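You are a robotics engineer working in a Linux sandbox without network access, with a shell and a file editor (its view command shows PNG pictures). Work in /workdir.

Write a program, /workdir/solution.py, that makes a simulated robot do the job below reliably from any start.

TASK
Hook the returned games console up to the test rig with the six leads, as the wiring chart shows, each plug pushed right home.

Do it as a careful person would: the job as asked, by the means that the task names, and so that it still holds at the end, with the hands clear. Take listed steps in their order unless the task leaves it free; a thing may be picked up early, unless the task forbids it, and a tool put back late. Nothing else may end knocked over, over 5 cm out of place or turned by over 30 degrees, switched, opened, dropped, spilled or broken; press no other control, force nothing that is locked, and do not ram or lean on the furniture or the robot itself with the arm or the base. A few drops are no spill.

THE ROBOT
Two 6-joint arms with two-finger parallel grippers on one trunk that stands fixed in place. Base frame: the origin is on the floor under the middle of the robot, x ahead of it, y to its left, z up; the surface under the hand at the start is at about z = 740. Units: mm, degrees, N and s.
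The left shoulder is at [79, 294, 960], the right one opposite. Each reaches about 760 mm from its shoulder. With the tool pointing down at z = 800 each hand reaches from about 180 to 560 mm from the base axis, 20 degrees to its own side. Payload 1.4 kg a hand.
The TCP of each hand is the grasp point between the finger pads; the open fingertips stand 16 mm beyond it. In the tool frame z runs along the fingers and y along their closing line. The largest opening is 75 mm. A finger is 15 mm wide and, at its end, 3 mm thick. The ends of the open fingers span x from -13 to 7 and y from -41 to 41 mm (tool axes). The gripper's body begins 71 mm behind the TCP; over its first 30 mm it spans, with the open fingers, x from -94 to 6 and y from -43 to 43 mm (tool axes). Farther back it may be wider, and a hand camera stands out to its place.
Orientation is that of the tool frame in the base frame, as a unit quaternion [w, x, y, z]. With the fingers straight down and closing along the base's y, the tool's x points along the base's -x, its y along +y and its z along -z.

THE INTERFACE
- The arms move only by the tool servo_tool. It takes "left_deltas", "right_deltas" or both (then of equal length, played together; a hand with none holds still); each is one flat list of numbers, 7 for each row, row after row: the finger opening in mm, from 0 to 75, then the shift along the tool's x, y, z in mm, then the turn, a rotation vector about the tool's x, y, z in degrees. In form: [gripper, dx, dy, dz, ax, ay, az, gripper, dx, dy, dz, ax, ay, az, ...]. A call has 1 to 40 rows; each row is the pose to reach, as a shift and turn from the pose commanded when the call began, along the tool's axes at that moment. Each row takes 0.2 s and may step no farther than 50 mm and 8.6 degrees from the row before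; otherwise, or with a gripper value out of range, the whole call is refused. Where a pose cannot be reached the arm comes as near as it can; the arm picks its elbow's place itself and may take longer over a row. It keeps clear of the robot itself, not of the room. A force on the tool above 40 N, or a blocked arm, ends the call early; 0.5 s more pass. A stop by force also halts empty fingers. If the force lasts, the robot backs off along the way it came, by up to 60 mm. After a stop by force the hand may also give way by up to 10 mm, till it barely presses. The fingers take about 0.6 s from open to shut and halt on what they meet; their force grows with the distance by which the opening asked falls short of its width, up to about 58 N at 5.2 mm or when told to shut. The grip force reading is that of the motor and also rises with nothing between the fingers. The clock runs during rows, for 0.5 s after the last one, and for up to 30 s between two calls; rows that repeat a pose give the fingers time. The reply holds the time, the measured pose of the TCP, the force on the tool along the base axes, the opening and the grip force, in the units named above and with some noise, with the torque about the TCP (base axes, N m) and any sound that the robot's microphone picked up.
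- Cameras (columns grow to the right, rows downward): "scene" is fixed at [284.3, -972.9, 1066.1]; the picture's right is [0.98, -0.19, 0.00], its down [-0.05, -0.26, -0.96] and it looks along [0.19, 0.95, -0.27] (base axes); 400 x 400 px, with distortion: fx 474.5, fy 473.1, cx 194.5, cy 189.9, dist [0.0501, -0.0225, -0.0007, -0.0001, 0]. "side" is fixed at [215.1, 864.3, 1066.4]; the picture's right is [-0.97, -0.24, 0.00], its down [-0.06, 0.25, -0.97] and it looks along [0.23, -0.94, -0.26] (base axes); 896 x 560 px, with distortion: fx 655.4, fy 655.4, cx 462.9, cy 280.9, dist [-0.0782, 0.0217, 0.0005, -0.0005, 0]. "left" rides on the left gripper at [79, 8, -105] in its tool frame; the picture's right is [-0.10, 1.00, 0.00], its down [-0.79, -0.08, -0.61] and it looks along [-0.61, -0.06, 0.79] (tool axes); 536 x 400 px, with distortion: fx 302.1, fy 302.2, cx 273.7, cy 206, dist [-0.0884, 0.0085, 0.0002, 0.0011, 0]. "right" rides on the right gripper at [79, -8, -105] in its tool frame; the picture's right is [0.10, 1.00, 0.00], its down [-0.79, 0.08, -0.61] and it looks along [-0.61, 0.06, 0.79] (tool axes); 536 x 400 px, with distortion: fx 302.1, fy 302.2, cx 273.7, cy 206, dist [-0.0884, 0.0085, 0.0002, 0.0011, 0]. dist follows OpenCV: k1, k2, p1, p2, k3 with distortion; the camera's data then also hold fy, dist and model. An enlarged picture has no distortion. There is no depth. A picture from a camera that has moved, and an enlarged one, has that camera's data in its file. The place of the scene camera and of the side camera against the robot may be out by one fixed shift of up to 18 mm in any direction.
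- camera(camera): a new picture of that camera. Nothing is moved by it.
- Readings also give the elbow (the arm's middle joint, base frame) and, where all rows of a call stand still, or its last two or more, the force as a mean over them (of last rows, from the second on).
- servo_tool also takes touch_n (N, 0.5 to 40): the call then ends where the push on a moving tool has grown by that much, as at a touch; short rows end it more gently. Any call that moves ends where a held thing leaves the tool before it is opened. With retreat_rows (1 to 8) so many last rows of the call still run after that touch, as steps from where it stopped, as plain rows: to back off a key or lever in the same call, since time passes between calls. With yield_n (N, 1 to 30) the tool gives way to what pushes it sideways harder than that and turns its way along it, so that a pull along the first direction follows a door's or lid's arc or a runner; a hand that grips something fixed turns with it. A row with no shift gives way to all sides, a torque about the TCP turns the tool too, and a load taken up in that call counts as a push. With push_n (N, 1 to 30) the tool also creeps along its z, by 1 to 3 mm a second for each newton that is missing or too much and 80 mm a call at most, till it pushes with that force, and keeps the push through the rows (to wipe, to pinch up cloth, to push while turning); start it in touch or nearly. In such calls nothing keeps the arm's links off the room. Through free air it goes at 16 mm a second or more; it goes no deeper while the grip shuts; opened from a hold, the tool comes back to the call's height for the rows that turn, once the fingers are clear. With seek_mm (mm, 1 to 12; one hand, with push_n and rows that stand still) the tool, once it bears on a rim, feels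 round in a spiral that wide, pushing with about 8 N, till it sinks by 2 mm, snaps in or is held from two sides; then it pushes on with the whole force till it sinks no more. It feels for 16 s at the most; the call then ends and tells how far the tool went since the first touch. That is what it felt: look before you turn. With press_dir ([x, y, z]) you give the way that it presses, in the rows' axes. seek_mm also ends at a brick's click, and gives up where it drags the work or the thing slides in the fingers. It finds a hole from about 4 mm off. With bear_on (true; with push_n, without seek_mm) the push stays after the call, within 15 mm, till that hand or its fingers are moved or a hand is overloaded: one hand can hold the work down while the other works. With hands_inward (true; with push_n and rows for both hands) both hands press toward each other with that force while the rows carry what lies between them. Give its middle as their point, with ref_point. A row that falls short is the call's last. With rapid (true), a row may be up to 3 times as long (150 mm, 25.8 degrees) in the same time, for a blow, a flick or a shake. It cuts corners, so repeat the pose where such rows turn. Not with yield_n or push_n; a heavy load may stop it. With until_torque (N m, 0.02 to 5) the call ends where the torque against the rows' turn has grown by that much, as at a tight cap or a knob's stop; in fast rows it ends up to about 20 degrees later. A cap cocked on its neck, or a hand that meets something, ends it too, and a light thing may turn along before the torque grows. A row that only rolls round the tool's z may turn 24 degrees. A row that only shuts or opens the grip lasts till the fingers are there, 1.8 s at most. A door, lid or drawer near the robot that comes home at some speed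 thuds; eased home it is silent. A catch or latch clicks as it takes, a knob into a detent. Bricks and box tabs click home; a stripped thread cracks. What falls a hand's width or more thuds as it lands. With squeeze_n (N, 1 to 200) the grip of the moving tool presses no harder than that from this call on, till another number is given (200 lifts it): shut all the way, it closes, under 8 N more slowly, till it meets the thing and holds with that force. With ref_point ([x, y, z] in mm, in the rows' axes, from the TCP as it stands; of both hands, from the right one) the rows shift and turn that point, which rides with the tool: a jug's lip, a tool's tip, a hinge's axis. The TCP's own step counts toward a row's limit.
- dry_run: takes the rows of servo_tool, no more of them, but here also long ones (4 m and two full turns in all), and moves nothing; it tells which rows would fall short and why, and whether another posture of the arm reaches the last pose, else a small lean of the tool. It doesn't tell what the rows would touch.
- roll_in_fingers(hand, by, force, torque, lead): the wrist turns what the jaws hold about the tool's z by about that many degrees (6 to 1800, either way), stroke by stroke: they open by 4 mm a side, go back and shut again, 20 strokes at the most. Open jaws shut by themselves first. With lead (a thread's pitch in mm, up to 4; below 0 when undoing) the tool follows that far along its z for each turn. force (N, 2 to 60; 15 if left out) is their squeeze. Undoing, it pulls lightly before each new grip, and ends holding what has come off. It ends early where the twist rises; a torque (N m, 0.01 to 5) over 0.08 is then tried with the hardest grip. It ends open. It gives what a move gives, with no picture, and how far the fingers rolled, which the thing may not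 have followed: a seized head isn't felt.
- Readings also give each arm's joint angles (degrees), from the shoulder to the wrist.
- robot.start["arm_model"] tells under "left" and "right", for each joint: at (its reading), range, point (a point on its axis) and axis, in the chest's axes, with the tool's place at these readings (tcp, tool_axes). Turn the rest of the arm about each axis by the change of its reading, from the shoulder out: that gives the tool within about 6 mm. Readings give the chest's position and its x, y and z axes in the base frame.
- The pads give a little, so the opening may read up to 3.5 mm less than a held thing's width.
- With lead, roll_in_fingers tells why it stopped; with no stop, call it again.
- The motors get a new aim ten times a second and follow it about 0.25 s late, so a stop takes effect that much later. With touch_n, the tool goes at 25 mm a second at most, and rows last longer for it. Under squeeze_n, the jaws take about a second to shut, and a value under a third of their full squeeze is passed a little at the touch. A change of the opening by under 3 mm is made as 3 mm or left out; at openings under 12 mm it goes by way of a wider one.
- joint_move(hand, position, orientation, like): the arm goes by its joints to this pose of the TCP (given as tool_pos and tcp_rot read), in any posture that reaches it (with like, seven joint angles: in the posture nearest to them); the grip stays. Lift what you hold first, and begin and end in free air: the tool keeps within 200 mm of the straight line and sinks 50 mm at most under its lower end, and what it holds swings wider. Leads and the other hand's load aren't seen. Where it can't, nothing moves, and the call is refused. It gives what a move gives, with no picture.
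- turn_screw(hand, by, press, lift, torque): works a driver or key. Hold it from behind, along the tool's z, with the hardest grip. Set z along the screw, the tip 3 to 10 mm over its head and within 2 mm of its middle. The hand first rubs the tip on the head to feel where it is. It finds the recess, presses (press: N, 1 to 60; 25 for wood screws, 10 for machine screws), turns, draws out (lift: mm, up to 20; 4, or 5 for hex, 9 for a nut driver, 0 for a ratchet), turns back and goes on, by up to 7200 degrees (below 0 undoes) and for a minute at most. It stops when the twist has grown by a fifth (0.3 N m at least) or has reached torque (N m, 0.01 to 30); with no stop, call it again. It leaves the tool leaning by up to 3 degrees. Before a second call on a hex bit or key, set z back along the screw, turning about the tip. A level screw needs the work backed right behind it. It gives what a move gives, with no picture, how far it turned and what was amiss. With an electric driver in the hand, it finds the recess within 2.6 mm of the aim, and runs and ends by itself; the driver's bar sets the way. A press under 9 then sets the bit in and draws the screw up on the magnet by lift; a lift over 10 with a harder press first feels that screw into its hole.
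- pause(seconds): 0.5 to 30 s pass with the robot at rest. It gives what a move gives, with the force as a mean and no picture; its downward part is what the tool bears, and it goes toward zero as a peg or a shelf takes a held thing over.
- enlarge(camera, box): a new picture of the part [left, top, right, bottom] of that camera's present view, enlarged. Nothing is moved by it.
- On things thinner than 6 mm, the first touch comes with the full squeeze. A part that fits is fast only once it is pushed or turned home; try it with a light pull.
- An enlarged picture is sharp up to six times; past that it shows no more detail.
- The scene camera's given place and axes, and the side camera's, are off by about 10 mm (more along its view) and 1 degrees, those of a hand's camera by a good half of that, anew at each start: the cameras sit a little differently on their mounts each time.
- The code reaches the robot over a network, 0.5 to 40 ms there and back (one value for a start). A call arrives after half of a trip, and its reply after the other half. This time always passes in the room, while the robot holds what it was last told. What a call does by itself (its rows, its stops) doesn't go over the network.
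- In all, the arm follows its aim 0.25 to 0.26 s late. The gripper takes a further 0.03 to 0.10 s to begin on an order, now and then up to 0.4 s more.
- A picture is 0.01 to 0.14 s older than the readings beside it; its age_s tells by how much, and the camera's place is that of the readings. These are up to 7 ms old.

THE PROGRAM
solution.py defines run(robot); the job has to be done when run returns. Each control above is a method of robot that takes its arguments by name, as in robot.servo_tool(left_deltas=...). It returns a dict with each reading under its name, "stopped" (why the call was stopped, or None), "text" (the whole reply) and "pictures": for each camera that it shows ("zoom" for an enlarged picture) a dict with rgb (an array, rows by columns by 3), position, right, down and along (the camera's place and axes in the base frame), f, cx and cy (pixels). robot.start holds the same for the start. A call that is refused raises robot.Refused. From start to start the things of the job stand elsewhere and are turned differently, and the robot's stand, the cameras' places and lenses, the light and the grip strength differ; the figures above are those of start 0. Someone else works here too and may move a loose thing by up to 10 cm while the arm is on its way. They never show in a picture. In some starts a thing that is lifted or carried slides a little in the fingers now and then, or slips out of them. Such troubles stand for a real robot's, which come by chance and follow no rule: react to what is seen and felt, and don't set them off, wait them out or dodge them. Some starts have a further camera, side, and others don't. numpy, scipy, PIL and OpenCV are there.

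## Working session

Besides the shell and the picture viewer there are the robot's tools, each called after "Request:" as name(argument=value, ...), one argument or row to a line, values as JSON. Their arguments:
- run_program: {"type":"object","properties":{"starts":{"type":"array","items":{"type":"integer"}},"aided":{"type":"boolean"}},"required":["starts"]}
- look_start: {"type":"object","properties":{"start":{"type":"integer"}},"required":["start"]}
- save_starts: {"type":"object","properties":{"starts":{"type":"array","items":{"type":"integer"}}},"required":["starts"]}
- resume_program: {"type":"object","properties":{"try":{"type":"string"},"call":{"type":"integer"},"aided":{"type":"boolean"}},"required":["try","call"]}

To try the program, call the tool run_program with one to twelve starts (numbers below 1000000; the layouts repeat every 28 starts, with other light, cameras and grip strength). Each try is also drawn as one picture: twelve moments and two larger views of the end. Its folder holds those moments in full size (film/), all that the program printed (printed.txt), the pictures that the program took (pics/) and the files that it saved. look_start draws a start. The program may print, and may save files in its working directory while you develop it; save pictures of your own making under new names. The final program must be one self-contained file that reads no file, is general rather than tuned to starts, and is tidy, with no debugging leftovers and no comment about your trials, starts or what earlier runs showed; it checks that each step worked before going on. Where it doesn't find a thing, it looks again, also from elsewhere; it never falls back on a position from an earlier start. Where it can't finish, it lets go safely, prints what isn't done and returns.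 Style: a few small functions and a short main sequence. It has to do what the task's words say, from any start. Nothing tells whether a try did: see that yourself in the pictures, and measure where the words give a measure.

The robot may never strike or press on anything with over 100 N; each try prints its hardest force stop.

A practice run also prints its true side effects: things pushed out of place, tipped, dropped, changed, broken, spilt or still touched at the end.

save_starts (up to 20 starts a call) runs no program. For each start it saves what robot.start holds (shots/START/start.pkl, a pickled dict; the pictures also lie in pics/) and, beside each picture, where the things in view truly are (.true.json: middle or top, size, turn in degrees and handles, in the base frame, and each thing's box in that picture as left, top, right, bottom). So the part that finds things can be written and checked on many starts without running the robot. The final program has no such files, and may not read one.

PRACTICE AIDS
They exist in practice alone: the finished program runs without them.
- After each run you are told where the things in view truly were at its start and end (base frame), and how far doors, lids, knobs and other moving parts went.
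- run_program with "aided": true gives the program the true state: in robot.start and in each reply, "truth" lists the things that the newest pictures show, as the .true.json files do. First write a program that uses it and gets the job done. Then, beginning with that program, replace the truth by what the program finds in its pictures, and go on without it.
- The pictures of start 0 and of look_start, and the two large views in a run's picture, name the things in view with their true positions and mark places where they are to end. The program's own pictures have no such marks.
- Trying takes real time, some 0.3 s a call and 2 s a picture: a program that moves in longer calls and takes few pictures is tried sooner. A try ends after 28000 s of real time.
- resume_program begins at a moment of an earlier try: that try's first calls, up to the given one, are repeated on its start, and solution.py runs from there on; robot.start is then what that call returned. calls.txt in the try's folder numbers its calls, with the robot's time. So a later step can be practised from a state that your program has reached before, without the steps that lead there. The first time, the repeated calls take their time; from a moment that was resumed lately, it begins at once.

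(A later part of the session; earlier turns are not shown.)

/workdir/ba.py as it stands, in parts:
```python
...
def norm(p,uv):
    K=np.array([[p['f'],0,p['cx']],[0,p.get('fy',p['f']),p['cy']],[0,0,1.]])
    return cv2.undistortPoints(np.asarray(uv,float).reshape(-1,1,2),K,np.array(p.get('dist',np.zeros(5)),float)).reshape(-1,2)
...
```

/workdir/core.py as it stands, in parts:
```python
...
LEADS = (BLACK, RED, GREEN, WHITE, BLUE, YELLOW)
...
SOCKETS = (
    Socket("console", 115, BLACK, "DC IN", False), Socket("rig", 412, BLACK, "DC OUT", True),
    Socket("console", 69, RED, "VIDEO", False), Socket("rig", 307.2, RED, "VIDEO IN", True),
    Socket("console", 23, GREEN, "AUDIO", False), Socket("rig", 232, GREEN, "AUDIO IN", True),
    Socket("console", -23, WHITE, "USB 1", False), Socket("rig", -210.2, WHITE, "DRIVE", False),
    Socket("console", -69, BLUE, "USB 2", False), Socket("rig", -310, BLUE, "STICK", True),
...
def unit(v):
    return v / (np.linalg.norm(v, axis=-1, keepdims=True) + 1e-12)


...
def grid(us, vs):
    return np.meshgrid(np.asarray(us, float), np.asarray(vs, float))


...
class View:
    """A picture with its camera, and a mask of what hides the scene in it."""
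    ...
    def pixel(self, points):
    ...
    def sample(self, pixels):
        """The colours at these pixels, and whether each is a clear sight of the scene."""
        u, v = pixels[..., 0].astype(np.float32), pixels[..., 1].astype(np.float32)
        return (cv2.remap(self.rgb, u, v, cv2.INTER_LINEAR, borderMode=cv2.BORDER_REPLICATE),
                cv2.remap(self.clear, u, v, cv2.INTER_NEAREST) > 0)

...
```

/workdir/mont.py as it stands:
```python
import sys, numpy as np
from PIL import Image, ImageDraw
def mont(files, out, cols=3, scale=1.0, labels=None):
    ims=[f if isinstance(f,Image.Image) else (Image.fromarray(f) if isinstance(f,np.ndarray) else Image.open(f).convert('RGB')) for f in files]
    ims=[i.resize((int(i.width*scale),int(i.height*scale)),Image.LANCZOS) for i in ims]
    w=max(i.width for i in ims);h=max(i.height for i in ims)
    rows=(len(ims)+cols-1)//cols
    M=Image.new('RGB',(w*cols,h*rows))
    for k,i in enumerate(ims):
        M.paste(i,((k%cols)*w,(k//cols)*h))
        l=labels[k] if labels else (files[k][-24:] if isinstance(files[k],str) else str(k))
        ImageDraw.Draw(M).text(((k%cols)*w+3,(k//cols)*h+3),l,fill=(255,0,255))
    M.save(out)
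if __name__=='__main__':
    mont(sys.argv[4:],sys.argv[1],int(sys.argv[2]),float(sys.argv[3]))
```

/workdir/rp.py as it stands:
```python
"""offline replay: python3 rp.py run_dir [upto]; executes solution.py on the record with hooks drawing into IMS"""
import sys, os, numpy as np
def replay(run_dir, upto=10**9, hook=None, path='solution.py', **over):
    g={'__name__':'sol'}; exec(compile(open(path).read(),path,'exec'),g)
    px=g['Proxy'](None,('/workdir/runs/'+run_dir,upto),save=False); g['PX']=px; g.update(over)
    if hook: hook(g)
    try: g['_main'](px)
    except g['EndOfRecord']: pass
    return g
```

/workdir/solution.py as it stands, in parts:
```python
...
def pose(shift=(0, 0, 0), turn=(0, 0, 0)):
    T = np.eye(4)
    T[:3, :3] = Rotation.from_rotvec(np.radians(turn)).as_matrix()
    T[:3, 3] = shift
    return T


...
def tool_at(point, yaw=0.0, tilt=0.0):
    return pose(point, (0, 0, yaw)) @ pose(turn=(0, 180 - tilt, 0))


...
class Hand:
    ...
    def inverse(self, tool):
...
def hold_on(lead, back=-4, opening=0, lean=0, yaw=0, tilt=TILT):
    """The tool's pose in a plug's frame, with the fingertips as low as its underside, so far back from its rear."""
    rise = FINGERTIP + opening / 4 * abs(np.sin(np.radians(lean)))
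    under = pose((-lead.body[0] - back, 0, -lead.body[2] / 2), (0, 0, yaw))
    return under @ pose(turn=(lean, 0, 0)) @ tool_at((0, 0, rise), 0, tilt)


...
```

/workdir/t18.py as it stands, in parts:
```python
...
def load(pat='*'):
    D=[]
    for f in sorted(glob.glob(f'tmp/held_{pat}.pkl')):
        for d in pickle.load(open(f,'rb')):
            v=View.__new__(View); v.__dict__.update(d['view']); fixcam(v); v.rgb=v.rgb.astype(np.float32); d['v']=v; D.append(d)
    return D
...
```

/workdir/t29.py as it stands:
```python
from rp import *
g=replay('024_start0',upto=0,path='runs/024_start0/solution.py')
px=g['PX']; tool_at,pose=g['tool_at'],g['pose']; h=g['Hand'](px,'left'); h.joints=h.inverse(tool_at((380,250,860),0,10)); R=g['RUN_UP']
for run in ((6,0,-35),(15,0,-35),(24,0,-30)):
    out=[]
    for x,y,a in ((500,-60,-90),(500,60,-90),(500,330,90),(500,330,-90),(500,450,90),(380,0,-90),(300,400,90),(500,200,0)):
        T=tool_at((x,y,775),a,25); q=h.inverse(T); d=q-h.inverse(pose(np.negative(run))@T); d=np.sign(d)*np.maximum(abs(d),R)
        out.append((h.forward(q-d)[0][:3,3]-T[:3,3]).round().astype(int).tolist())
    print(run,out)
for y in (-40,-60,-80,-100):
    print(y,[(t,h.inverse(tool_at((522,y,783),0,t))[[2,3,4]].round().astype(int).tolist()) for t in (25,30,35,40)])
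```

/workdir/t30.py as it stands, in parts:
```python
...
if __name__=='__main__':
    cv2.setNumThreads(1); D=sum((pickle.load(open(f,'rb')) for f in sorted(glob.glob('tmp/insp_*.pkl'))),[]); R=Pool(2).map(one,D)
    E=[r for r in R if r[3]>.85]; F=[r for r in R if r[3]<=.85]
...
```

```bash
cd /workdir; sed -i "s/,\[\]); R=Pool/,[]); D=[d for d in D if d['views']]; R=Pool/" t30.py; time python3 t30.py 2>&1 | cut -c1-200 | head -70
```

```text
empty 105 counts [5, 7, 11, 11, 13, 14, 16, 17, 18, 18] share [0.58, 0.58, 0.61, 0.91, 0.99] hole [0.85, 0.86, 0.95, 0.95, 0.95]
full 107 counts [4, 5, 7, 7, 7, 7, 7, 8, 8, 8, 8, 8, 9, 11, 12, 12, 13, 13, 13, 13] gap [-7.2 -5.5 -3.3 -1.6 -0.2  2. ]
0 186 VIDEO False 27 [ 0.7  0.2 -0.1  0.2 -0.4 -1.5] True 0.0 [-2.2  0.  -0. ] 0.73
0 764 AUDIO True 18 [-1.  -4.7  1.3 -0.  -0.4 -1.4] True 0.0 [-4.3  1.2  0.9] 0.75
0 768 AUDIO IN True 20 [-0.6 -1.5  0.2 -0.5 -0.1 -0.1] True 0.0 [-3.6  0.2  0.4] 0.92
0 817 AUDIO True 17 [ 1.4  0.9 -0.9  0.1 -0.3 -1.2] True 0.0 [-5.7  1.1  0.6] 0.67
0 1099 DC IN True 8 [-1.1 -4.4  0.8  0.4  0.  -1.3] False 0.0 [ 0.3 -0.9 -1. ] 0.47
0 1111 DC IN True 7 [ 0.2 -2.7  0.8  0.6 -0.  -1.2] False 0.0 [ 0.  -0.4 -0.9] 0.43
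0 1123 DC IN True 7 [ 0.2 -3.1  0.9  0.5 -0.  -1.2] False 0.0 [-0.1 -0.1 -0.9] 0.45
11 914 AUDIO False 13 [-0.4 -4.6  0.8 -0.1 -0.7 -0.4] True 0.0 [-3.2  0.9  0.2] 0.87
11 969 AUDIO True 13 [-0.4 -4.7  1.  -0.2 -0.6 -0.5] True 0.0 [-3.4  1.   0.4] 0.91
11 976 AUDIO False 13 [ 0.5  0.4 -0.3 -0.1 -0.4 -0.2] True 0.0 [-3.6  1.   0.4] 0.88
11 1104 USB 1 True 5 [ 0.4  4.7  3.3 -1.2  0.9  1.2] False 0.0 [-6.4 -1.1 -0.3] 0.92
11 1116 USB 1 True 8 [-7.1  2.2  8.5 -2.8  2.4 -0.9] True 0.0 [-7.2 -2.1 -0.9] 0.95
2 391 VIDEO IN True 27 [-0.1 -2.8  0.4 -0.5 -0.2 -0.8] True 0.0 [-1.7  0.3 -0. ] 0.74
2 846 AUDIO False 18 [-0.8  4.7 -4.2  0.1  0.3  1.3] True 0.0 [-1.5 -1.  -0.3] 0.35
2 1041 USB 2 True 13 [ 1.7  0.7 -0.  -0.4 -0.2  1.1] True 0.0 [-3.9 -0.9  1.8] 0.92
9 376 USB 2 True 21 [ 1.5 -2.4 -0.7  0.2 -0.1 -0.2] True 0.0 [-3.3 -0.3  1.6] 0.95
9 627 NET IN True 20 [ 0.1  1.8 -0.5  0.5  0.3 -0.1] True 0.0 [-3.8  0.3  1.5] 0.98
9 674 NET IN True 19 [-0.5  0.7 -1.   0.5  0.2 -0.2] True 0.0 [-3.7  0.4  1.5] 0.94
9 677 NET IN False 18 [-0.4  0.4 -0.3  0.5  0.2 -0.3] True 0.0 [-3.7  0.3  1.5] 0.91
9 1046 VIDEO True 4 [ 0.2  2.2  6.5  2.5  1.2  0.7] False 0.0 [-2.2  2.   0.6] 0.91
real	2m10.301s
user	4m12.835s
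sys	0m1.068s
```

```bash
cd /workdir; ls shots | sort -n | tr '\n' ' '; ls shots/0 shots/0/pics; python3 - <<'E'
import json,glob
d=json.load(open(glob.glob('shots/0/pics/*side*.true.json')[0]))
t=d['things'] if isinstance(d,dict) else d
for x in t: print({k:v for k,v in x.items() if k not in('box',)})
E
```

```text
0 1 2 3 4 5 6 7 8 9 10 11 12 13 14 15 16 17 18 19 20 21 22 23 24 25 26 27 shots/0:
pics
start.pkl

shots/0/pics:
000_left.json
000_left.png
000_left.true.json
000_right.json
000_right.png
000_right.true.json
000_scene.json
000_scene.png
000_scene.true.json
000_side.json
000_side.png
000_side.true.json
{'name': 'black lead', 'centre': [297.0, 97.0, 742.0], 'corners': [[281.0, 282.0, 746.0], [312.0, -87.0, 746.0], [312.0, -87.0, 746.0], [281.0, 282.0, 746.0]], 'top_z': 746.0}
{'name': 'black plug', 'centre': [279.0, 305.0, 746.0], 'size': [13.0, 13.0, 52.0], 'yaw': 5.0, 'tilt': 90, 'foot_top_z': [740.0, 753.0]}
{'name': 'black plug', 'centre': [314.0, -110.0, 746.0], 'size': [13.0, 13.0, 52.0], 'yaw': -175.0, 'tilt': 90, 'foot_top_z': [740.0, 753.0]}
{'name': 'red lead', 'centre': [497.0, 212.0, 742.0], 'corners': [[495.0, 29.0, 746.0], [495.0, 29.0, 746.0], [499.0, 395.0, 746.0], [499.0, 395.0, 746.0]], 'top_z': 746.0}
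{'name': 'red plug', 'centre': [499.0, 419.0, 746.0], 'size': [21.0, 12.0, 53.0], 'yaw': -1.0, 'tilt': 90, 'foot_top_z': [740.0, 752.0]}
{'name': 'red plug', 'centre': [495.0, 4.0, 746.0], 'size': [21.0, 12.0, 53.0], 'yaw': 179.0, 'tilt': 90, 'foot_top_z': [740.0, 752.0]}
{'name': 'green lead', 'centre': [389.0, 202.0, 743.0], 'corners': [[385.0, 346.0, 746.0], [392.0, 58.0, 746.0], [392.0, 58.0, 746.0], [385.0, 346.0, 746.0]], 'top_z': 746.0}
{'name': 'green plug', 'centre': [384.0, 370.0, 746.0], 'size': [12.0, 12.0, 52.0], 'yaw': 1.0, 'tilt': 90, 'foot_top_z': [740.0, 752.0]}
{'name': 'green plug', 'centre': [393.0, 34.0, 746.0], 'size': [12.0, 12.0, 52.0], 'yaw': -179.0, 'tilt': 90, 'foot_top_z': [740.0, 752.0]}
{'name': 'white lead', 'centre': [349.0, -189.0, 742.0], 'corners': [[332.0, -328.0, 745.0], [332.0, -328.0, 745.0], [354.0, -49.0, 745.0], [354.0, -49.0, 745.0]], 'top_z': 745.0}
{'name': 'white plug', 'centre': [354.0, -26.0, 745.0], 'size': [17.0, 10.0, 51.0], 'yaw': 1.0, 'tilt': 90, 'foot_top_z': [740.0, 750.0]}
{'name': 'white plug', 'centre': [327.0, -351.0, 745.0], 'size': [17.0, 10.0, 51.0], 'yaw': 169.0, 'tilt': 90, 'foot_top_z': [740.0, 750.0]}
{'name': 'blue lead', 'centre': [467.0, -307.0, 742.0], 'corners': [[453.0, -123.0, 745.0], [481.0, -492.0, 745.0], [481.0, -492.0, 745.0], [453.0, -123.0, 745.0]], 'top_z': 745.0}
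{'name': 'blue plug', 'centre': [451.0, -99.0, 745.0], 'size': [17.0, 10.0, 51.0], 'yaw': 4.0, 'tilt': 90, 'foot_top_z': [740.0, 750.0]}
{'name': 'blue plug', 'centre': [483.0, -515.0, 745.0], 'size': [17.0, 10.0, 51.0], 'yaw': -176.0, 'tilt': 90, 'foot_top_z': [740.0, 750.0]}
{'name': 'yellow lead', 'centre': [384.0, -291.0, 742.0], 'corners': [[355.0, -476.0, 747.0], [355.0, -476.0, 747.0], [405.0, -105.0, 747.0], [405.0, -105.0, 747.0]], 'top_z': 747.0}
```

```bash
cd /workdir; cat t25.py; python3 t29.py; cat t18.py | head -30; cat t28.py | head -40
```

```text
from rp import *
g=replay('022_start0',upto=0,path='runs/022_start0/solution.py')
px=g['PX']; tool_at,pose=g['tool_at'],g['pose']
for side in ('left','right'):
    h=g['Hand'](px,side); print(side,h.model['range'].astype(int).tolist())
    s=h.sign
    h.joints=h.inverse(tool_at((380,s*250,860),0,10))
    for x,y in ((260,50),(260,250),(260,450),(380,-40),(380,50),(380,250),(380,450),(500,-40),(500,50),(500,250),(500,450)):
        y=s*y-40
        print((x,y),''.join('#' if all(h.can_reach(tool_at((x,y,z),a,25)) for z in (757,850)) else '.' for a in range(-180,180,10)))
(6, 0, -35) [[-3, -9, 47], [3, -10, 46], [10, -15, 45], [8, 16, 44], [5, 8, 45], [1, -9, 44], [1, 2, 39], [7, -9, 47]]
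(15, 0, -35) [[-14, 0, 35], [-16, 0, 34], [-13, -14, 34], [-15, 12, 34], [-16, 2, 34], [-17, 7, 30], [-28, -7, 27], [-16, -3, 35]]
(24, 0, -30) [[-22, 3, 30], [-16, 0, 30], [-25, -14, 29], [-27, 10, 29], [-29, -2, 29], [-22, 2, 30], [-23, -4, 29], [-24, -1, 30]]
-40 [(25, [34, 52, 105]), (30, [50, 40, 108]), (35, [60, 30, 112]), (40, [68, 21, 115])]
-60 [(25, [16, 62, 106]), (30, [38, 47, 109]), (35, [52, 35, 112]), (40, [61, 25, 116])]
-80 [(25, [3, 69, 106]), (30, [12, 60, 110]), (35, [40, 42, 113]), (40, [52, 31, 117])]
-100 [(25, [3, 69, 107]), (30, [5, 64, 110]), (35, [6, 60, 114]), (40, [40, 37, 117])]
from core import *
import core,glob,pickle,sys
from multiprocessing import Pool
np.set_printoptions(precision=1,suppress=True,linewidth=200,sign=' ')
L={l.name:l for l in LEADS}
def fixcam(v):
    if 'camera' not in v.__dict__: v.camera=pose(v.__dict__['eye']); v.camera[:3,:3]=v.axes
def load(pat='*'):
    D=[]
    for f in sorted(glob.glob(f'tmp/held_{pat}.pkl')):
        for d in pickle.load(open(f,'rb')):
            v=View.__new__(View); v.__dict__.update(d['view']); fixcam(v); v.rgb=v.rgb.astype(np.float32); d['v']=v; D.append(d)
    return D
def where(held,lead,turn,origin,tool):
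    sq=turn.T@tool; sq[:3,3]=tool[:3,3]-origin
    return offset(np.eye(4),sq@held@pose((lead.tip,0,0)))
def report(d,held):
    lead=L[d['lead']]; w=where(held,lead,d['turn'],d['origin'],d['tool'])
    pe=w[4]-(90-d['truth'][0][4]) if d['truth'] else np.nan
    home=[where(held,lead,*s[1:]) for s in d['later'] if s[0]=='home']
    return np.r_[pe,(home[0]-(lead.tip,0,0,0,0,0)) if home else np.full(6,np.nan)]
if __name__=='__main__':
    D=load()
    for d in D:
        print(d['run'][-6:],d['n'],d['lead'],d['side'][0],'picked: pitch err %.1f'%report(d,d['picked'])[0],'tool y,x',d['picked'][:2,3][::-1],'resc',report(d,d['rescaled']),'d',offset(d['picked'],d['rescaled']))
from t27 import *
def rect(v,lead,step=1.5):
    xs, ys = grid(np.arange(150, 600, step), v.eye[1] + np.arange(-260, 260, step))
    points = np.stack([xs, ys, np.full_like(xs, BENCH + lead.body[2] / 2)], -1)
    colours, seen = v.sample(v.pixel(points)); colours[~seen] = np.median(colours[seen], 0)
    return colours,seen
if __name__=='__main__':
    ims=[];lab=[]
    for a in sys.argv[1:]:
        run,n,c=a.split(':'); r,s=run.split('.'); d=[d for d in pickle.load(open(f'tmp/wide_{int(r):03d}_start{s}.pkl','rb')) if d['n']==int(n)][0]
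        v=view(d); lead=L[c]; col,seen=rect(v,lead); like=likeness(col,lead,np.float32(cv2.medianBlur(np.uint8(col),41)))*seen
        A=np.uint8(col).copy(); 
        for s,P in spot_plugs(v,lead):
            u=lambda p:(int((p[0]-150)/1.5),int((p[1]-v.eye[1]+260)/1.5))
            cv2.arrowedLine(A,u(apply(P,(-lead.body[0],0,0))),u(apply(P,(10,0,0))),(255,0,255),1)
        B=np.uint8(255*like)[...,None].repeat(3,2)
        ims.append(np.vstack([np.transpose(X,(1,0,2))[::-1,::-1][:230] for X in (A,B)]).copy()); lab.append(a)
    mont(ims,'tmp/a.png',4,1.12,lab)
```

```bash
cd /workdir; python3 - <<'E'
import json,glob,numpy as np
for s in range(28):
    T={}
    for f in glob.glob(f'shots/{s}/pics/*.true.json'):
        d=json.load(open(f)); t=d['things'] if isinstance(d,dict) else d
        for x in t: T[(x['name'],tuple(x['centre']))]=x
    if s==0: print(sorted({k[0] for k in T}))
    con=[x for k,x in T.items() if 'console' in k[0]][0]
    def pl(c):
        l=[x for k,x in T.items() if k[0]==c+' lead']
        if not l: return None
        p=sorted({tuple(int(v) for v in q[:2]) for q in l[0]['corners']},key=lambda q:q[1]); return p
    print(s,[int(v) for v in con['centre'][:2]],con.get('yaw'),'|',*[c[:2]+' '+' '.join('%d,%d'%q for q in pl(c))+' |' if pl(c) else None for c in ('black','red','green','white','blue','yellow')])
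E
```

```text
['black lead', 'black plug', 'blue lead', 'blue plug', 'green lead', 'green plug', 'red lead', 'red plug', 'white lead', 'white plug', 'yellow lead']Traceback (most recent call last):
  File "<stdin>", line 8, in <module>
IndexError: list index out of range
```

```bash
cd /workdir; python3 - <<'E'
import json,glob,numpy as np
d=json.load(open('shots/0/pics/000_scene.true.json'))
print(type(d), d.keys() if isinstance(d,dict) else '')
for s in range(28):
    T={}
    for f in glob.glob(f'shots/{s}/pics/*.true.json'):
        d=json.load(open(f)); t=d['things'] if isinstance(d,dict) else d
        for x in t: T[(x['name'],tuple(x['centre']))]=x
    def pl(c):
        l=[x for k,x in T.items() if k[0]==c+' lead']
        if not l: return None
        p=sorted({tuple(int(v) for v in q[:2]) for q in l[0]['corners']},key=lambda q:q[1]); return p
    print(s,*[c[:2]+' '+' '.join('%d,%d'%q for q in pl(c))+' |' if pl(c) else None for c in ('black','red','green','white','blue','yellow')])
E
grep -h "rig face" runs/024_start*/log.txt | head; grep -h "console face" runs/024_start*/log.txt | head -8
```

```text
<class 'dict'> dict_keys(['time_s', 'things'])
0 bl 312,-87 281,282 | re 495,29 499,395 | gr 392,58 385,346 | wh 332,-328 354,-49 | bl 481,-492 453,-123 | ye 355,-476 405,-105 |
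1 bl 380,60 397,429 | re 488,19 499,385 | gr 424,35 362,315 | wh 358,-350 346,-71 | bl 492,-527 473,-157 | ye 404,-435 386,-61 |
2 bl 409,-14 352,351 | re 481,-18 494,348 | gr 335,-46 326,242 | wh 445,-478 445,-198 | bl 504,-543 487,-173 | ye 343,-513 365,-140 |
3 bl 362,8 358,378 | re 477,100 461,466 | gr 429,97 452,385 | wh 445,-378 445,-98 | bl 491,-397 480,-27 | ye 319,-365 325,9 |
4 bl 316,-164 381,200 | re 479,-42 490,324 | gr 389,-23 422,263 | wh 379,-529 378,-249 | bl 493,-614 474,-245 | ye 320,-483 306,-112 |
5 bl 360,-156 406,210 | re 479,-59 489,307 | gr 445,-42 445,246 | wh 347,-415 281,-143 | bl 464,-468 356,-116 | ye 379,-573 433,-203 |
6 bl 371,-25 284,330 | re 479,28 494,394 | gr 260,-71 369,194 | wh 445,-428 445,-148 | bl 495,-494 488,-124 | ye 370,-486 333,-114 |
7 bl 348,111 436,470 | re 371,6 362,373 | gr 433,84 459,371 | wh 369,-319 320,-43 | bl 433,-419 447,-57 | ye 517,-506 420,-146 |
8 bl 302,-75 375,288 | re 480,19 480,385 | gr 389,68 424,354 | wh 366,-346 346,-67 | bl 529,-532 484,-165 | ye 381,-477 428,-105 |
9 bl 311,34 393,394 | re 507,12 506,378 | gr 372,33 343,318 | wh 348,-366 354,-86 | bl 363,-466 445,-108 | ye 399,-470 407,-96 |
10 bl 336,61 355,430 | re 486,73 498,439 | gr 427,70 439,358 | wh 357,-352 337,-72 | bl 522,-474 480,-106 | ye 468,-448 417,-78 |
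11 bl 500,-63 508,307 | re 488,116 484,482 | gr 391,75 382,363 | wh 338,-318 332,-38 | bl 347,-404 451,-50 | ye 460,-455 406,-86 |
12 bl 314,-57 344,312 | re 495,22 484,388 | gr 437,102 429,390 | wh 434,-374 368,-101 | bl 492,-499 467,-130 | ye 333,-407 335,-33 |
13 bl 288,30 392,385 | re 480,69 480,435 | gr 445,108 445,396 | wh 322,-302 314,-23 | bl 485,-423 446,-55 | ye 237,-307 350,51 |
14 bl 351,-29 330,341 | re 479,28 487,394 | gr 391,76 394,364 | wh 445,-428 445,-148 | bl 467,-499 479,-129 | ye 310,-414 306,-40 |
15 bl 409,26 378,395 | re 502,60 493,425 | gr 372,-2 347,285 | wh 339,-378 322,-98 | bl 480,-468 457,-99 | ye 425,-511 409,-137 |
16 bl 291,-110 270,259 | re 488,19 482,385 | gr 431,47 446,334 | wh 367,-319 365,-39 | bl 475,-503 489,-133 | ye 359,-457 317,-86 |
17 bl 353,-130 406,236 | re 501,-45 490,321 | gr 361,-48 369,240 | wh 443,-509 446,-229 | bl 486,-567 504,-197 | ye 404,-501 436,-128 |
18 bl 373,131 339,498 | re 369,55 376,420 | gr 447,204 459,492 | wh 332,-216 318,64 | bl 482,-367 471,3 | ye 440,-346 419,27 |
19 bl 340,-33 366,336 | re 486,-15 479,351 | gr 390,-4 428,281 | wh 327,-429 376,-154 | bl 455,-520 459,-150 | ye 359,-535 410,-164 |
20 bl 379,-48 376,322 | re 499,-84 500,282 | gr 433,-70 458,217 | wh 283,-449 349,-177 | bl 467,-576 449,-207 | ye 413,-572 410,-198 |
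21 bl 369,-27 373,343 | re 487,73 494,439 | gr 442,149 391,433 | wh 454,-328 446,-48 | bl 492,-439 507,-69 | ye 330,-365 399,3 |
22 bl 379,-57 410,312 | re 375,-186 479,164 | gr 492,-84 443,200 | wh 440,-508 444,-228 | bl 480,-573 480,-203 | ye 360,-506 424,-137 |
23 bl 290,11 373,372 | re 477,19 477,385 | gr 436,53 430,341 | wh 437,-407 444,-127 | bl 503,-521 483,-151 | ye 317,-406 341,-33 |
24 bl 389,23 337,389 | re 482,19 506,384 | gr 448,107 434,394 | wh 445,-428 445,-148 | bl 480,-473 480,-103 | ye 365,-394 280,-30 |
25 bl 264,-134 382,217 | re 479,-40 495,325 | gr 429,-27 437,261 | wh 442,-557 431,-277 | bl 481,-551 447,-182 | ye 398,-499 326,-132 |
26 bl 289,-100 324,268 | re 480,-31 480,335 | gr 433,29 444,317 | wh 429,-445 345,-177 | bl 471,-548 474,-178 | ye 310,-515 424,-176 |
27 bl 294,-55 310,315 | re 493,50 495,416 | gr 350,-12 376,275 | wh 445,-428 445,-148 | bl 497,-514 491,-144 | ye 358,-375 319,-4 |
[9 6s] rig face [536. 262.7 778.7 0.5 -1.6 0.9] 31
[33 26s] rig face [537.2 -354.8 780.3 2.1 -2.5 -0.4] 26
[9 6s] rig face [535.6 312.7 781. -0.8 -2.9 2.7] 30
[33 36s] rig face [535.7 -303.1 773.8 0. -0.5 1.2] 27
[9 6s] rig face [534.3 211.8 772.7 -3.6 0.2 3.2] 30
[34 29s] rig face [536.3 -404.9 776.7 -0.6 -1.2 1.3] 26
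[9 6s] rig face [542.4 253.4 789.7 -1.1 -5.4 1.2] 30
[34 28s] rig face [530.3 -353.3 765.5 -0.2 2.5 0.9] 26
[11 8s] console face [529.1 20.4 779. -0.8 -0.2 2.2] 25
[35 29s] console face [531.3 -105.9 777.1 3. 0.2 0.3] 26
[936 1111s] console face [532.2 -101.4 786.4 0.9 2.1 -1.3] 6
[938 1119s] console face [532.8 -100.8 769.8 3.6 -0.1 -0.7] 13
[940 1127s] console face [539.9 -102.3 781.7 3.1 -0. -0.2] 5
[942 1134s] console face [579.7 -175.2 727.8 1.8 -0.6 -3. ] 7
[944 1143s] console face [537.4 -102.7 785.7 1.1 2.5 -0.5] 5
[948 1152s] console face [535.4 -99.7 784.7 1.1 2. -0.7] 5
```

```bash
cd /workdir; cat > t31.py <<'E'
from rp import *
g=replay('024_start0',upto=0,path='runs/024_start0/solution.py')
px=g['PX']; tool_at,pose,hold_on=g['tool_at'],g['pose'],g['hold_on']; h=g['Hand'](px,'left'); h.joints=h.inverse(tool_at((380,250,860),0,10))
for lead in (g['GREEN'],g['RED']):
  for y in (-30,-50,-70,-90,-110,-130,-150):
    out=[]
    for tilt,roll in ((25,0),(30,0),(35,0),(40,0),(25,-13),(30,-13),(35,-13),(25,-26),(30,-26),(35,-26),(35,26)):
        T=pose((530+18,y,774),(roll,0,0))@hold_on(lead,tilt=tilt); q=h.inverse(T)
        out.append('%d/%d:%3d'%(tilt,roll,q[2]))
    print(lead.name,y,' '.join(out))
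E
python3 t31.py; grep -h "console face" runs/02[0-4]_start*/log.txt 2>/dev/null | awk '{print $5,$6}' | head -0; python3 - <<'E'
import pickle
for s in (0,2,9,11,18,20):
    d=pickle.load(open(f'/workdir/shots/{s}/start.pkl','rb')); print(s,d['chest position'],d['left_tool_pos'],d['right_tool_pos'])
E
```

```text
green -30 25/0: 39 30/0: 53 35/0: 62 40/0: 70 25/-13: 62 30/-13: 70 35/-13: 77 25/-26: 76 30/-26: 83 35/-26: 89 35/26:  6
green -50 25/0: 17 30/0: 43 35/0: 55 40/0: 64 25/-13: 55 30/-13: 65 35/-13: 72 25/-26: 72 30/-26: 79 35/-26: 85 35/26:  6
green -70 25/0:  2 30/0: 26 35/0: 45 40/0: 55 25/-13: 47 30/-13: 58 35/-13: 66 25/-26: 67 30/-26: 74 35/-26: 80 35/26:  6
green -90 25/0:  2 30/0:  4 35/0: 29 40/0: 45 25/-13: 36 30/-13: 50 35/-13: 59 25/-26: 61 30/-26: 69 35/-26: 75 35/26:  6
green -110 25/0:  2 30/0:  4 35/0:  6 40/0: 29 25/-13: 15 30/-13: 39 35/-13: 50 25/-26: 54 30/-26: 62 35/-26: 69 35/26:  6
green -130 25/0:  3 30/0:  5 35/0:  6 40/0:  8 25/-13:  3 30/-13: 13 35/-13: 39 25/-26: 45 30/-26: 55 35/-26: 63 35/26:  6
green -150 25/0:  3 30/0:  5 35/0:  6 40/0:  8 25/-13:  3 30/-13:  5 35/-13: 12 25/-26: 32 30/-26: 46 35/-26: 55 35/26:  6
red -30 25/0: 43 30/0: 55 35/0: 65 40/0: 72 25/-13: 65 30/-13: 73 35/-13: 79 25/-26: 78 30/-26: 85 35/-26: 90 35/26:  6
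red -50 25/0: 29 30/0: 46 35/0: 57 40/0: 66 25/-13: 58 30/-13: 67 35/-13: 74 25/-26: 74 30/-26: 81 35/-26: 86 35/26:  6
red -70 25/0:  3 30/0: 33 35/0: 48 40/0: 58 25/-13: 51 30/-13: 61 35/-13: 68 25/-26: 69 30/-26: 76 35/-26: 82 35/26:  6
red -90 25/0:  3 30/0:  5 35/0: 35 40/0: 48 25/-13: 41 30/-13: 53 35/-13: 61 25/-26: 63 30/-26: 71 35/-26: 77 35/26:  6
red -110 25/0:  3 30/0:  5 35/0: 14 40/0: 34 25/-13: 23 30/-13: 43 35/-13: 53 25/-26: 57 30/-26: 65 35/-26: 71 35/26:  6
red -130 25/0:  3 30/0:  5 35/0:  7 40/0: 13 25/-13:  3 30/-13: 26 35/-13: 43 25/-26: 49 30/-26: 58 35/-26: 65 35/26:  6
red -150 25/0:  3 30/0:  5 35/0:  7 40/0:  9 25/-13:  4 30/-13:  5 35/-13: 25 25/-26: 38 30/-26: 49 35/-26: 58 35/26:  6
0 [-0.1, 0.1, 960.0] [336.5, 205.2, 981.7] [275.8, -442.6, 979.3]
2 [0.3, -0.0, 960.1] [310.1, 120.9, 982.2] [310.5, -125.8, 981.9]
9 [0.0, 0.1, 960.0] [257.6, 98.3, 1031.1] [306.7, -127.2, 981.8]
11 [0.0, 0.1, 959.8] [289.6, 169.5, 981.4] [290.1, -422.5, 980.8]
18 [0.2, -0.2, 959.9] [318.0, 232.2, 1019.6] [270.3, -24.7, 1006.8]
20 [0.1, 0.0, 960.1] [265.2, 62.1, 1009.1] [323.8, -225.1, 981.7]
```

```bash
cd /workdir; grep -l "tail" *.py; cat ds5.py | head -40; cat ov.py; ls -t *.py | head -12
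```

```text
"""dump survey and hover views (whole pictures) with the truth, straight from the records"""
from rp import *
import sys,pickle,cv2
from multiprocessing import Pool
def one(run):
    cv2.setNumThreads(1)
    g=replay(run,upto=48,path=f'runs/{run}/solution.py',hook=lambda g:g.update(HS=[],_H=g['Hand'].__init__) or setattr(g['Hand'],'__init__',lambda s,*a:(g['HS'].append(s),g['_H'](s,*a))[1]))
    H={h.side:h for h in g['HS']}; rec=g['load_rec']('runs/'+run); out=[]; known={}; last=None
    log={}
    for l in open(f'runs/{run}/log.txt'): log.setdefault(int(l[1:].split()[0]),[]).append(l.split('] ',1)[1])
    for e in rec[1:]:
        if isinstance(e[3],str): continue
        if e[1] in('servo_tool','joint_move'): last=e[3]
        if e[1]!='camera': continue
        h=H[e[2]['camera']]; r=g['_unpack'](e[3]); h.read(last)
        if h.opening<70: continue
        z=h.tool[2,3]; nxt=' '.join(log.get(e[0]+1,[]))
        kind='survey' if z>895 else 'hover' if nxt.startswith('plug') else None
        if not kind: continue
        v=h.view(r['pictures'][h.side]); d=dict(v.__dict__); d['rgb']=np.uint8(d['rgb']+.5)
        T={c:g['plugs_true'](r,c) for c in('black','red','green','white','blue')}
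        out.append(dict(run=run,n=e[0],kind=kind,side=h.side,view=d,truth=T,bench=h.bench,faces={k:(f if f.ndim==1 else f[:3,3]) for k,f in h.faces.items()}))
    pickle.dump(out,open(f'tmp/wide_{run}.pkl','wb')); return len(out)
if __name__=='__main__': print(Pool(2).map(one,sys.argv[1:],1))
"""ov.py run.start calls : overlays of the plug fits made at these calls; dumps them to tmp/fits_<run>.pkl"""
from rp import *
import sys,pickle,cv2
from mont import mont
r,s=sys.argv[1].split('.'); run=f'{int(r):03d}_start{s}'; calls=eval(sys.argv[2]+','); ims=[];lab=[];out=[]
def hook(g):
    of=g['fit_plug']
    def fit(v,lead,prior,spread,tries,bench):
        P,q=of(v,lead,prior,spread,tries,bench); n=g['PX'].n
        if n in calls:
            im=(255*(v.rgb/255)**.7).astype(np.uint8).copy()
            for T,c in ((prior,(0,255,255)),(P,(255,0,255))):
                for u in v.pixel(g['apply'](T,g['outline'](v,lead,T)[0])): cv2.circle(im,tuple((u*16).astype(int).tolist()),22,c,-1,cv2.LINE_AA,4)
            ims.append(cv2.resize(im,(536,400),interpolation=cv2.INTER_AREA)[::-1,::-1].copy()); lab.append(f'{n} {q:.2f}')
            out.append((n,v.__dict__,lead.name,prior,spread,tries,bench))
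        return P,q
    g['fit_plug']=fit
replay(run,max(calls),hook=hook,path=f'runs/{run}/solution.py')
pickle.dump(out,open(f'tmp/fits_{run}.pkl','wb')); mont(ims,'tmp/a.png',4,0.7,lab)
t31.py
t30.py
solution.py
core.py
e16.py
t29.py
t28.py
t27.py
ds5.py
ov.py
t26.py
ds4.py
```

```bash
cd /workdir; cat t27.py; cat e16.py | head -40; cat mont.py pv.py
```

```text
from t18 import *
import importlib
from mont import mont
def loadw():
    D=[]
    for f in sorted(glob.glob('tmp/wide_*.pkl')):
        D+=pickle.load(open(f,'rb'))
    return D
def view(d):
    v=View.__new__(View); v.__dict__.update(d['view']); fixcam(v); v.rgb=v.rgb.astype(np.float32); return v
def loose(d,c): return [(p,y) for p,y,t in d['truth'][c] if p[2]<760]
def visible(v,lead,p,y):
    P=pose(p,(0,0,y))@pose((lead.body[0]/2,0,0)); return v.sample(v.pixel(apply(P,body_corners(lead,8,6,10)))[None])[1].all()
def one(a):
    d,c=a; v=view(d); lead=L[c]; sp=spot_plugs(v,lead); T=loose(d,c); res=[]; used=set()
    for p,y in T:
        m=[(i,s,P) for i,(s,P) in enumerate(sp) if np.linalg.norm(apply(P,(-lead.body[0]/2,0,0))[:2]-p[:2])<45]
        used|={i for i,_,_ in m}
        if m: i,s,P=m[0]; res.append(('hit',s,(heading(P)-y+180)%360-180,p,d['run'],d['n'],d['kind']))
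        elif visible(v,lead,p,y): res.append(('miss',0,0,p,d['run'],d['n'],d['kind']))
    for i,(s,P) in enumerate(sp):
        mid=apply(P,(-lead.body[0]/2,0,0))
        if i not in used and mid[0]<(d['faces']['rig'][0]+5) and not any(np.linalg.norm(mid[:2]-p[:2])<70 for p,y,t in d['truth'][c]): res.append(('false',s,0,mid,d['run'],d['n'],d['kind']))
    return res
def report(cols,every=1):
    D=loadw()[::every]
    for c in cols:
        R=sum(Pool(2).map(one,[(d,c) for d in D if d['side']==L[c].hand]),[])
        hit=[r for r in R if r[0]=='hit']; rev=[r for r in hit if abs(r[2])>40]; miss=[r for r in R if r[0]=='miss']; fal=[r for r in R if r[0]=='false']
        print(c,'hits',len(hit),'score pct',np.percentile([r[1] for r in hit],[5,25,50]).round(2).tolist(),'reversed',len(rev),'miss',len(miss),'false',len(fal),'top',sorted(round(float(r[1]),2) for r in fal)[-5:])
        for k,rs in (('rev',rev),('miss',miss),('false',sorted(fal,key=lambda r:-r[1]))): print('  ',k,' '.join(f"{r[4][1:3]}.{r[4][9:]}:{r[5]}{r[6][0]}({r[3][0]:.0f},{r[3][1]:.0f})" for r in rs[:9]))
if __name__=='__main__': cv2.setNumThreads(1); report(sys.argv[1:])
exec(open('/workdir/src/z_main.py').read()) if False else None
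def drag(hand, lead, plug, way, force, tilt=36):
    top = apply(plug, (-lead.body[0] / 2, 0, lead.body[2] / 2))
    tool = tool_at(top, 0, tilt) @ pose((-FINGER_BACK, 0, -14))
    hand.rise(); hand.grip = 3
    hand.send(pose((-15, 0, 70)) @ tool)
    hand.line_up(pose((0, 0, 8)) @ tool, (15, 0, -35), 1.5, 3)
    hand.look()
    say('BEFORE', lead.name, [np.r_[c, y] for c, y, t in plugs_true(PX.last, lead.name)])
    hand.send(hand.aim_for(tool), hand.aim_for(pose((0, 0, -2)) @ tool, (0, 0, -force)), speed=30)
    say('  pressed', hand.tool[:3, 3] - tool[:3, 3]); hand.look()
    hand.send(pose(way) @ hand.aim, speed=40)
    say('  dragged', hand.tool[:3, 3] - tool[:3, 3]); hand.look()
    hand.rise(); hand.grip = 75; hand.send(hand.aim); hand.look()
    say('AFTER', way, force, [np.r_[c, y] for c, y, t in plugs_true(PX.last, lead.name)])
def run(robot):
    hand = Hand(robot, 'left'); get_ready(hand)
    guess = hand.faces["rig"] = find_face(hand, "rig", np.array([535, -60, 774]))
    hand.faces["console"] = find_face(hand, "console", guess - (10, 0, 0))
    views = survey(hand)
    for lead, force in ((GREEN, 4), (RED, 7), (BLACK, 6)):
        for k, plug in enumerate(loose_plugs(hand, views, lead)[:2]):
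            try:
                if abs(plug[1, 3]) > 560: continue
                plug = hover(hand, lead, plug)
                drag(hand, lead, plug, (-45, 0, 0) if lead is not GREEN else -45 * level(plug)[:3, 0], force)
            except Setback as e: say('FAILED', e); hand.rise()
import sys, numpy as np
from PIL import Image, ImageDraw
def mont(files, out, cols=3, scale=1.0, labels=None):
    ims=[f if isinstance(f,Image.Image) else (Image.fromarray(f) if isinstance(f,np.ndarray) else Image.open(f).convert('RGB')) for f in files]
    ims=[i.resize((int(i.width*scale),int(i.height*scale)),Image.LANCZOS) for i in ims]
    w=max(i.width for i in ims);h=max(i.height for i in ims)
    rows=(len(ims)+cols-1)//cols
    M=Image.new('RGB',(w*cols,h*rows))
    for k,i in enumerate(ims):
        M.paste(i,((k%cols)*w,(k//cols)*h))
        l=labels[k] if labels else (files[k][-24:] if isinstance(files[k],str) else str(k))
        ImageDraw.Draw(M).text(((k%cols)*w+3,(k//cols)*h+3),l,fill=(255,0,255))
    M.save(out)
if __name__=='__main__':
    mont(sys.argv[4:],sys.argv[1],int(sys.argv[2]),float(sys.argv[3]))
"""pv.py cols scale run.start:calls : raw pictures from the record"""
exec(open('harness.py').read().split('class EndOfRecord')[0].replace('import pickle','import numpy as np, cv2, pickle'))
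import sys
from mont import mont
ims=[];lab=[]
for a in sys.argv[3:]:
    run,calls=a.split(':'); r,s=run.split('.'); rec=load_rec(f'runs/{int(r):03d}_start{s}')
    for n in eval(calls+','):
        while not (isinstance(rec[n][3],dict) and rec[n][1] in('camera','enlarge')): n-=1
        p=list(_unpack(rec[n][3])['pictures'].values())[0]; im=(255*(p['rgb']/255)**.8).astype(np.uint8)
        ims.append(cv2.resize(im,(536,400),interpolation=cv2.INTER_AREA)[::-1,::-1].copy()); lab.append(f'{run}:{n}')
mont(ims,'tmp/a.png',int(sys.argv[1]),float(sys.argv[2]),lab)
```

```bash
cd /workdir; grep -l "rig_y\|rigy\|centre" t2*.py o*.py | head; cat > t32.py <<'E'
from core import *
import pickle,core
from multiprocessing import Pool
def one(s):
    cv2.setNumThreads(1)
    d=pickle.load(open(f'shots/{s}/start.pkl','rb')); out=[]
    for side in('left','right'):
        v=View(d['pictures'][side]); ys,zs=grid(np.arange(700,-700,-2.),np.arange(830,730,-2.))
        c,seen=v.sample(v.pixel(np.stack([0*ys+535,ys,zs],-1))); out.append(np.uint8(c*seen[...,None]))
    return out
if __name__=='__main__':
    R=Pool(2).map(one,range(28)); rows=[]
    for s,(a,b) in enumerate(R):
        im=np.hstack([a,b]).copy()
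        for o in (0,700):
            for y in range(-200,201,50): cv2.line(im,(o+(700-y)//2,0),(o+(700-y)//2,6 if y else 14),(255,0,255),1)
        cv2.putText(im,str(s),(2,30),0,.6,(255,255,0),1); rows.append(im)
    Image.fromarray(np.vstack(rows)).save('tmp/a.png')
E
python3 t32.py
```

```text
t26.py
```

View /workdir/tmp/a.png

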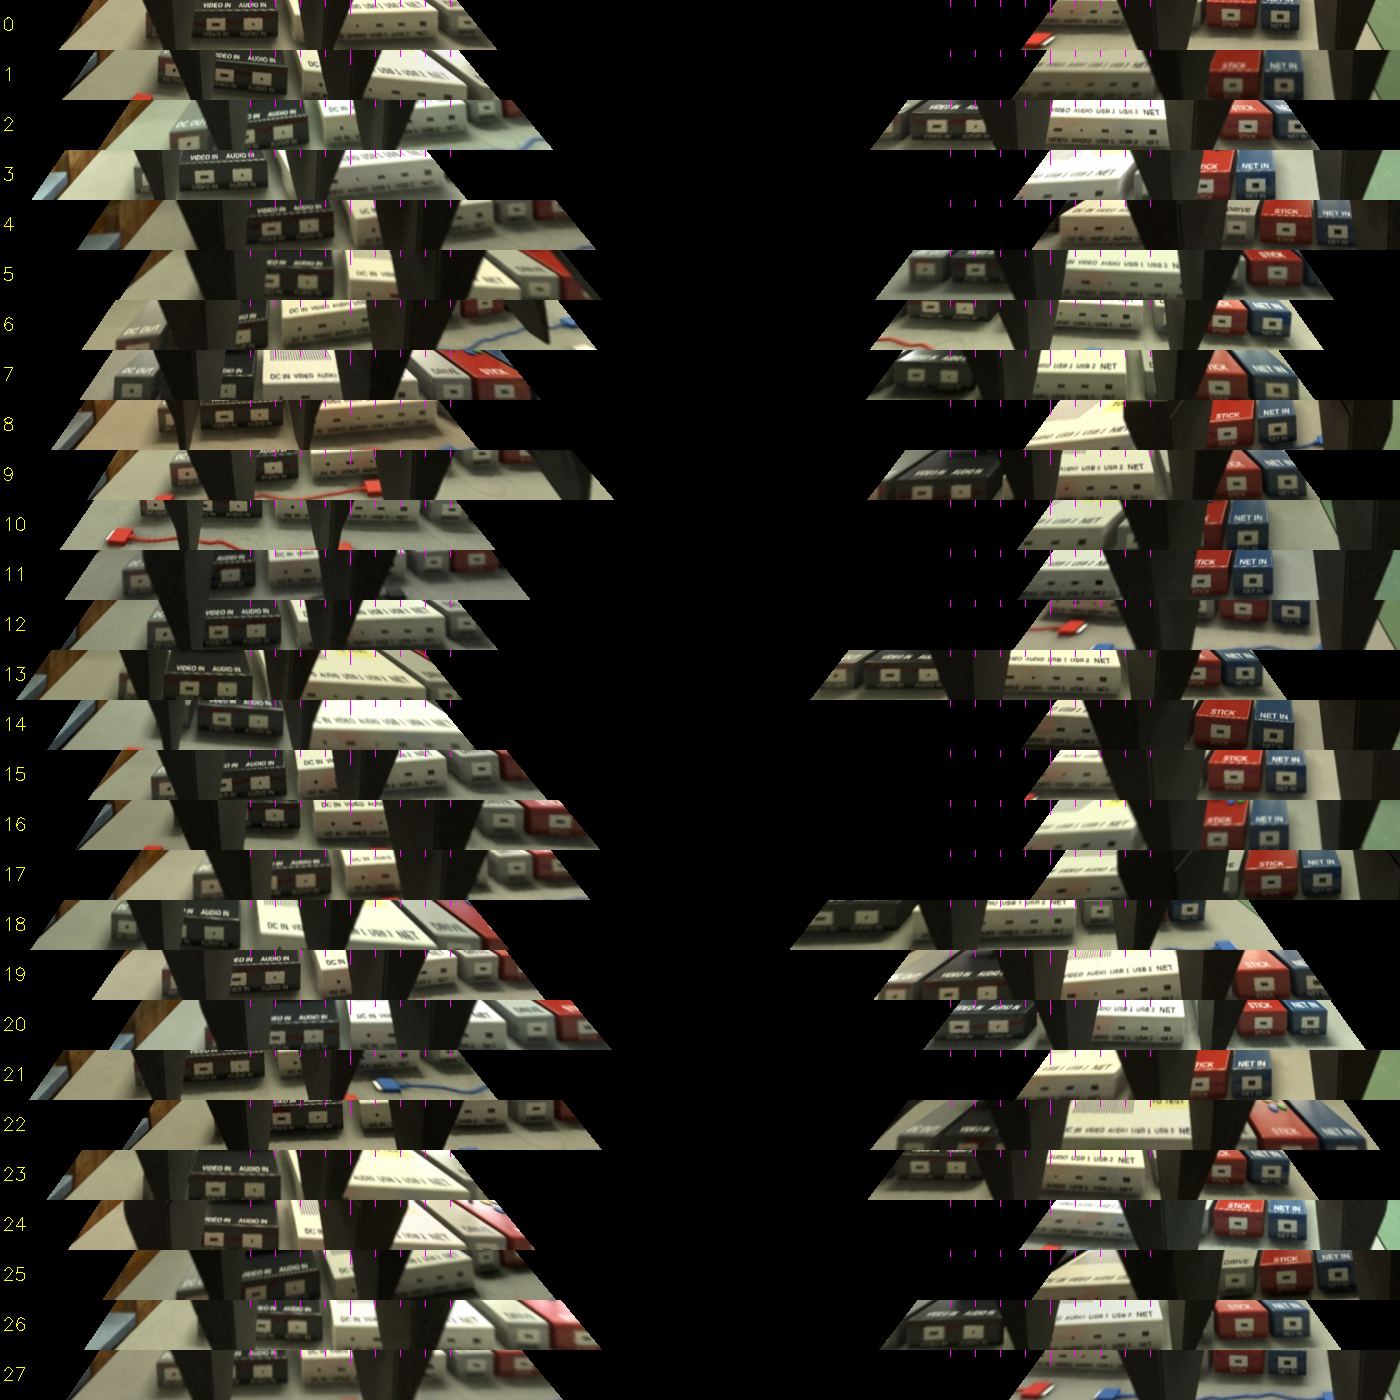

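```bash
cd /workdir; cat t26.py
```

```text
import json,glob,numpy as np
for s in range(28):
    T={}
    for f in glob.glob(f'shots/{s}/pics/*.true.json'):
        t=json.load(open(f)); t=t['things'] if isinstance(t,dict) else t
        for x in t: T[x['name'],tuple(np.round(x.get('centre',x.get('top',[0,0,0]))).astype(int).tolist())]=x
    con=[k[1] for k in T if 'onsole' in k[0] and 'lead' not in k[0]]
    if s==0: print(sorted(set(k[0] for k in T)))
    out=[]
    for c in ('black','red','green','white','blue','yellow'):
        P=sorted([k[1] for k in T if k[0]==c+' plug'],key=lambda p:abs(p[1]+40))
        out.append(c[:3]+' '+' '.join(f'{p[0]},{p[1]}' for p in (P or [k[1] for k in T if k[0]==c+' lead'])))
    print(s,con,' | '.join(out))
```

```bash
cd /workdir; cat > t33.py <<'E'
from core import *
import json,glob
RY=[-46,-50,-96,2,-150,-126,-32,-28,-38,-48,16,6,-44,28,-38,-38,-24,-128,90,-88,-125,12,-140,-24,-45,-145,-105,-38]
def arc(lead,ry):
    a,b=[s.y+ry for s in SOCKETS if s.lead is lead]; d=abs(a-b)/2
    deep=np.sqrt(2*((lead.cable+20)/np.pi)**2-d*d); t=np.linspace(0,np.pi,40)
    return np.r_[np.c_[495-deep*np.sin(t),(a+b)/2+d*np.cos(t)],[(520,a),(520,b)]]
for s in range(28):
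    T={}
    for f in glob.glob(f'shots/{s}/pics/*.true.json'):
        for x in json.load(open(f))['things']:
            if 'lead' in x['name']: T[x['name'].split()[0]]=np.array(sorted({tuple(q[:2]) for q in x['corners']}))
    def grip(l):
        p=T[l.name]; u=unit(p[0]-p[1]); return np.array([p[0]+14*u,p[1]-14*u])
    D={(A,B):np.linalg.norm(arc(A,RY[s])[:,None]-grip(B),axis=2).min(0) for A in LEADS for B in LEADS}
    def cost(o): return sum((np.maximum(0,40-D[A,B])**2).sum() for A,B in itertools.combinations(o,2))
    def show(o): return ' '.join(f'{B.name[:3]}({grip(B)[k][0]:.0f})<{A.name[:3]}:{D[A,B][k]:.0f}' for A,B in itertools.combinations(o,2) for k in (0,1) if D[A,B][k]<28)
    old=sorted(LEADS,key=lambda l:-T[l.name][:,0].max()); new=min(itertools.permutations(old),key=cost)
    print(s,'OLD',show(old),'| NEW',''.join(l.name[:3]+' ' for l in new),show(new))
E
python3 t33.py
```

```text
0 OLD gre(392)<red:19 | NEW blu yel gre red whi bla  
1 OLD gre(427)<red:15 bla(379)<red:24 | NEW blu yel bla gre red whi  
2 OLD whi(445)<blu:9 bla(411)<red:25 | NEW whi blu bla red yel gre  
3 OLD whi(445)<blu:7 gre(428)<red:6 | NEW whi blu gre red bla yel  blu(480)<whi:9
4 OLD gre(387)<red:8 | NEW gre red bla whi blu yel  
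5 OLD gre(445)<red:9 yel(435)<blu:18 | NEW gre red yel blu bla whi  red(479)<gre:28
6 OLD whi(445)<blu:21 gre(374)<red:6 | NEW whi blu yel gre red bla  red(478)<gre:21
7 OLD blu(432)<yel:19 | NEW yel gre blu bla red whi  blu(432)<yel:19
8 OLD gre(387)<red:21 | NEW blu red yel gre bla whi  gre(387)<red:21
9 OLD  | NEW red blu yel bla gre whi  
10 OLD yel(415)<blu:13 | NEW blu red yel gre whi bla  yel(415)<blu:13
11 OLD red(488)<bla:19 | NEW bla red yel blu gre whi  red(488)<bla:19
12 OLD  | NEW red blu gre whi bla yel  
13 OLD gre(445)<red:13 | NEW blu red gre bla yel whi  gre(445)<red:13
14 OLD gre(391)<red:14 whi(445)<blu:16 | NEW whi blu gre red bla yel  red(479)<gre:27
15 OLD yel(408)<blu:13 | NEW red yel blu bla gre whi  
16 OLD gre(430)<red:26 | NEW blu red gre whi yel bla  gre(430)<red:26
17 OLD whi(446)<blu:8 | NEW red whi blu yel bla gre  
18 OLD  | NEW gre yel blu red bla whi  
19 OLD  | NEW red gre yel blu whi bla  
20 OLD  | NEW red gre yel blu bla whi  
21 OLD  | NEW red whi blu gre yel bla  
22 OLD whi(444)<blu:5 | NEW whi blu yel gre red bla  blu(480)<whi:25
23 OLD whi(444)<blu:10 gre(436)<red:18 | NEW red whi blu gre bla yel  gre(436)<red:18
24 OLD whi(445)<blu:10 | NEW red gre whi blu bla yel  blu(480)<whi:20
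25 OLD gre(429)<red:15 whi(430)<blu:27 | NEW blu whi gre red yel bla  whi(430)<blu:27
26 OLD yel(428)<blu:26 yel(428)<whi:7 | NEW gre red yel blu whi bla  whi(433)<yel:15
27 OLD whi(445)<blu:16 | NEW red whi blu gre yel bla  
```

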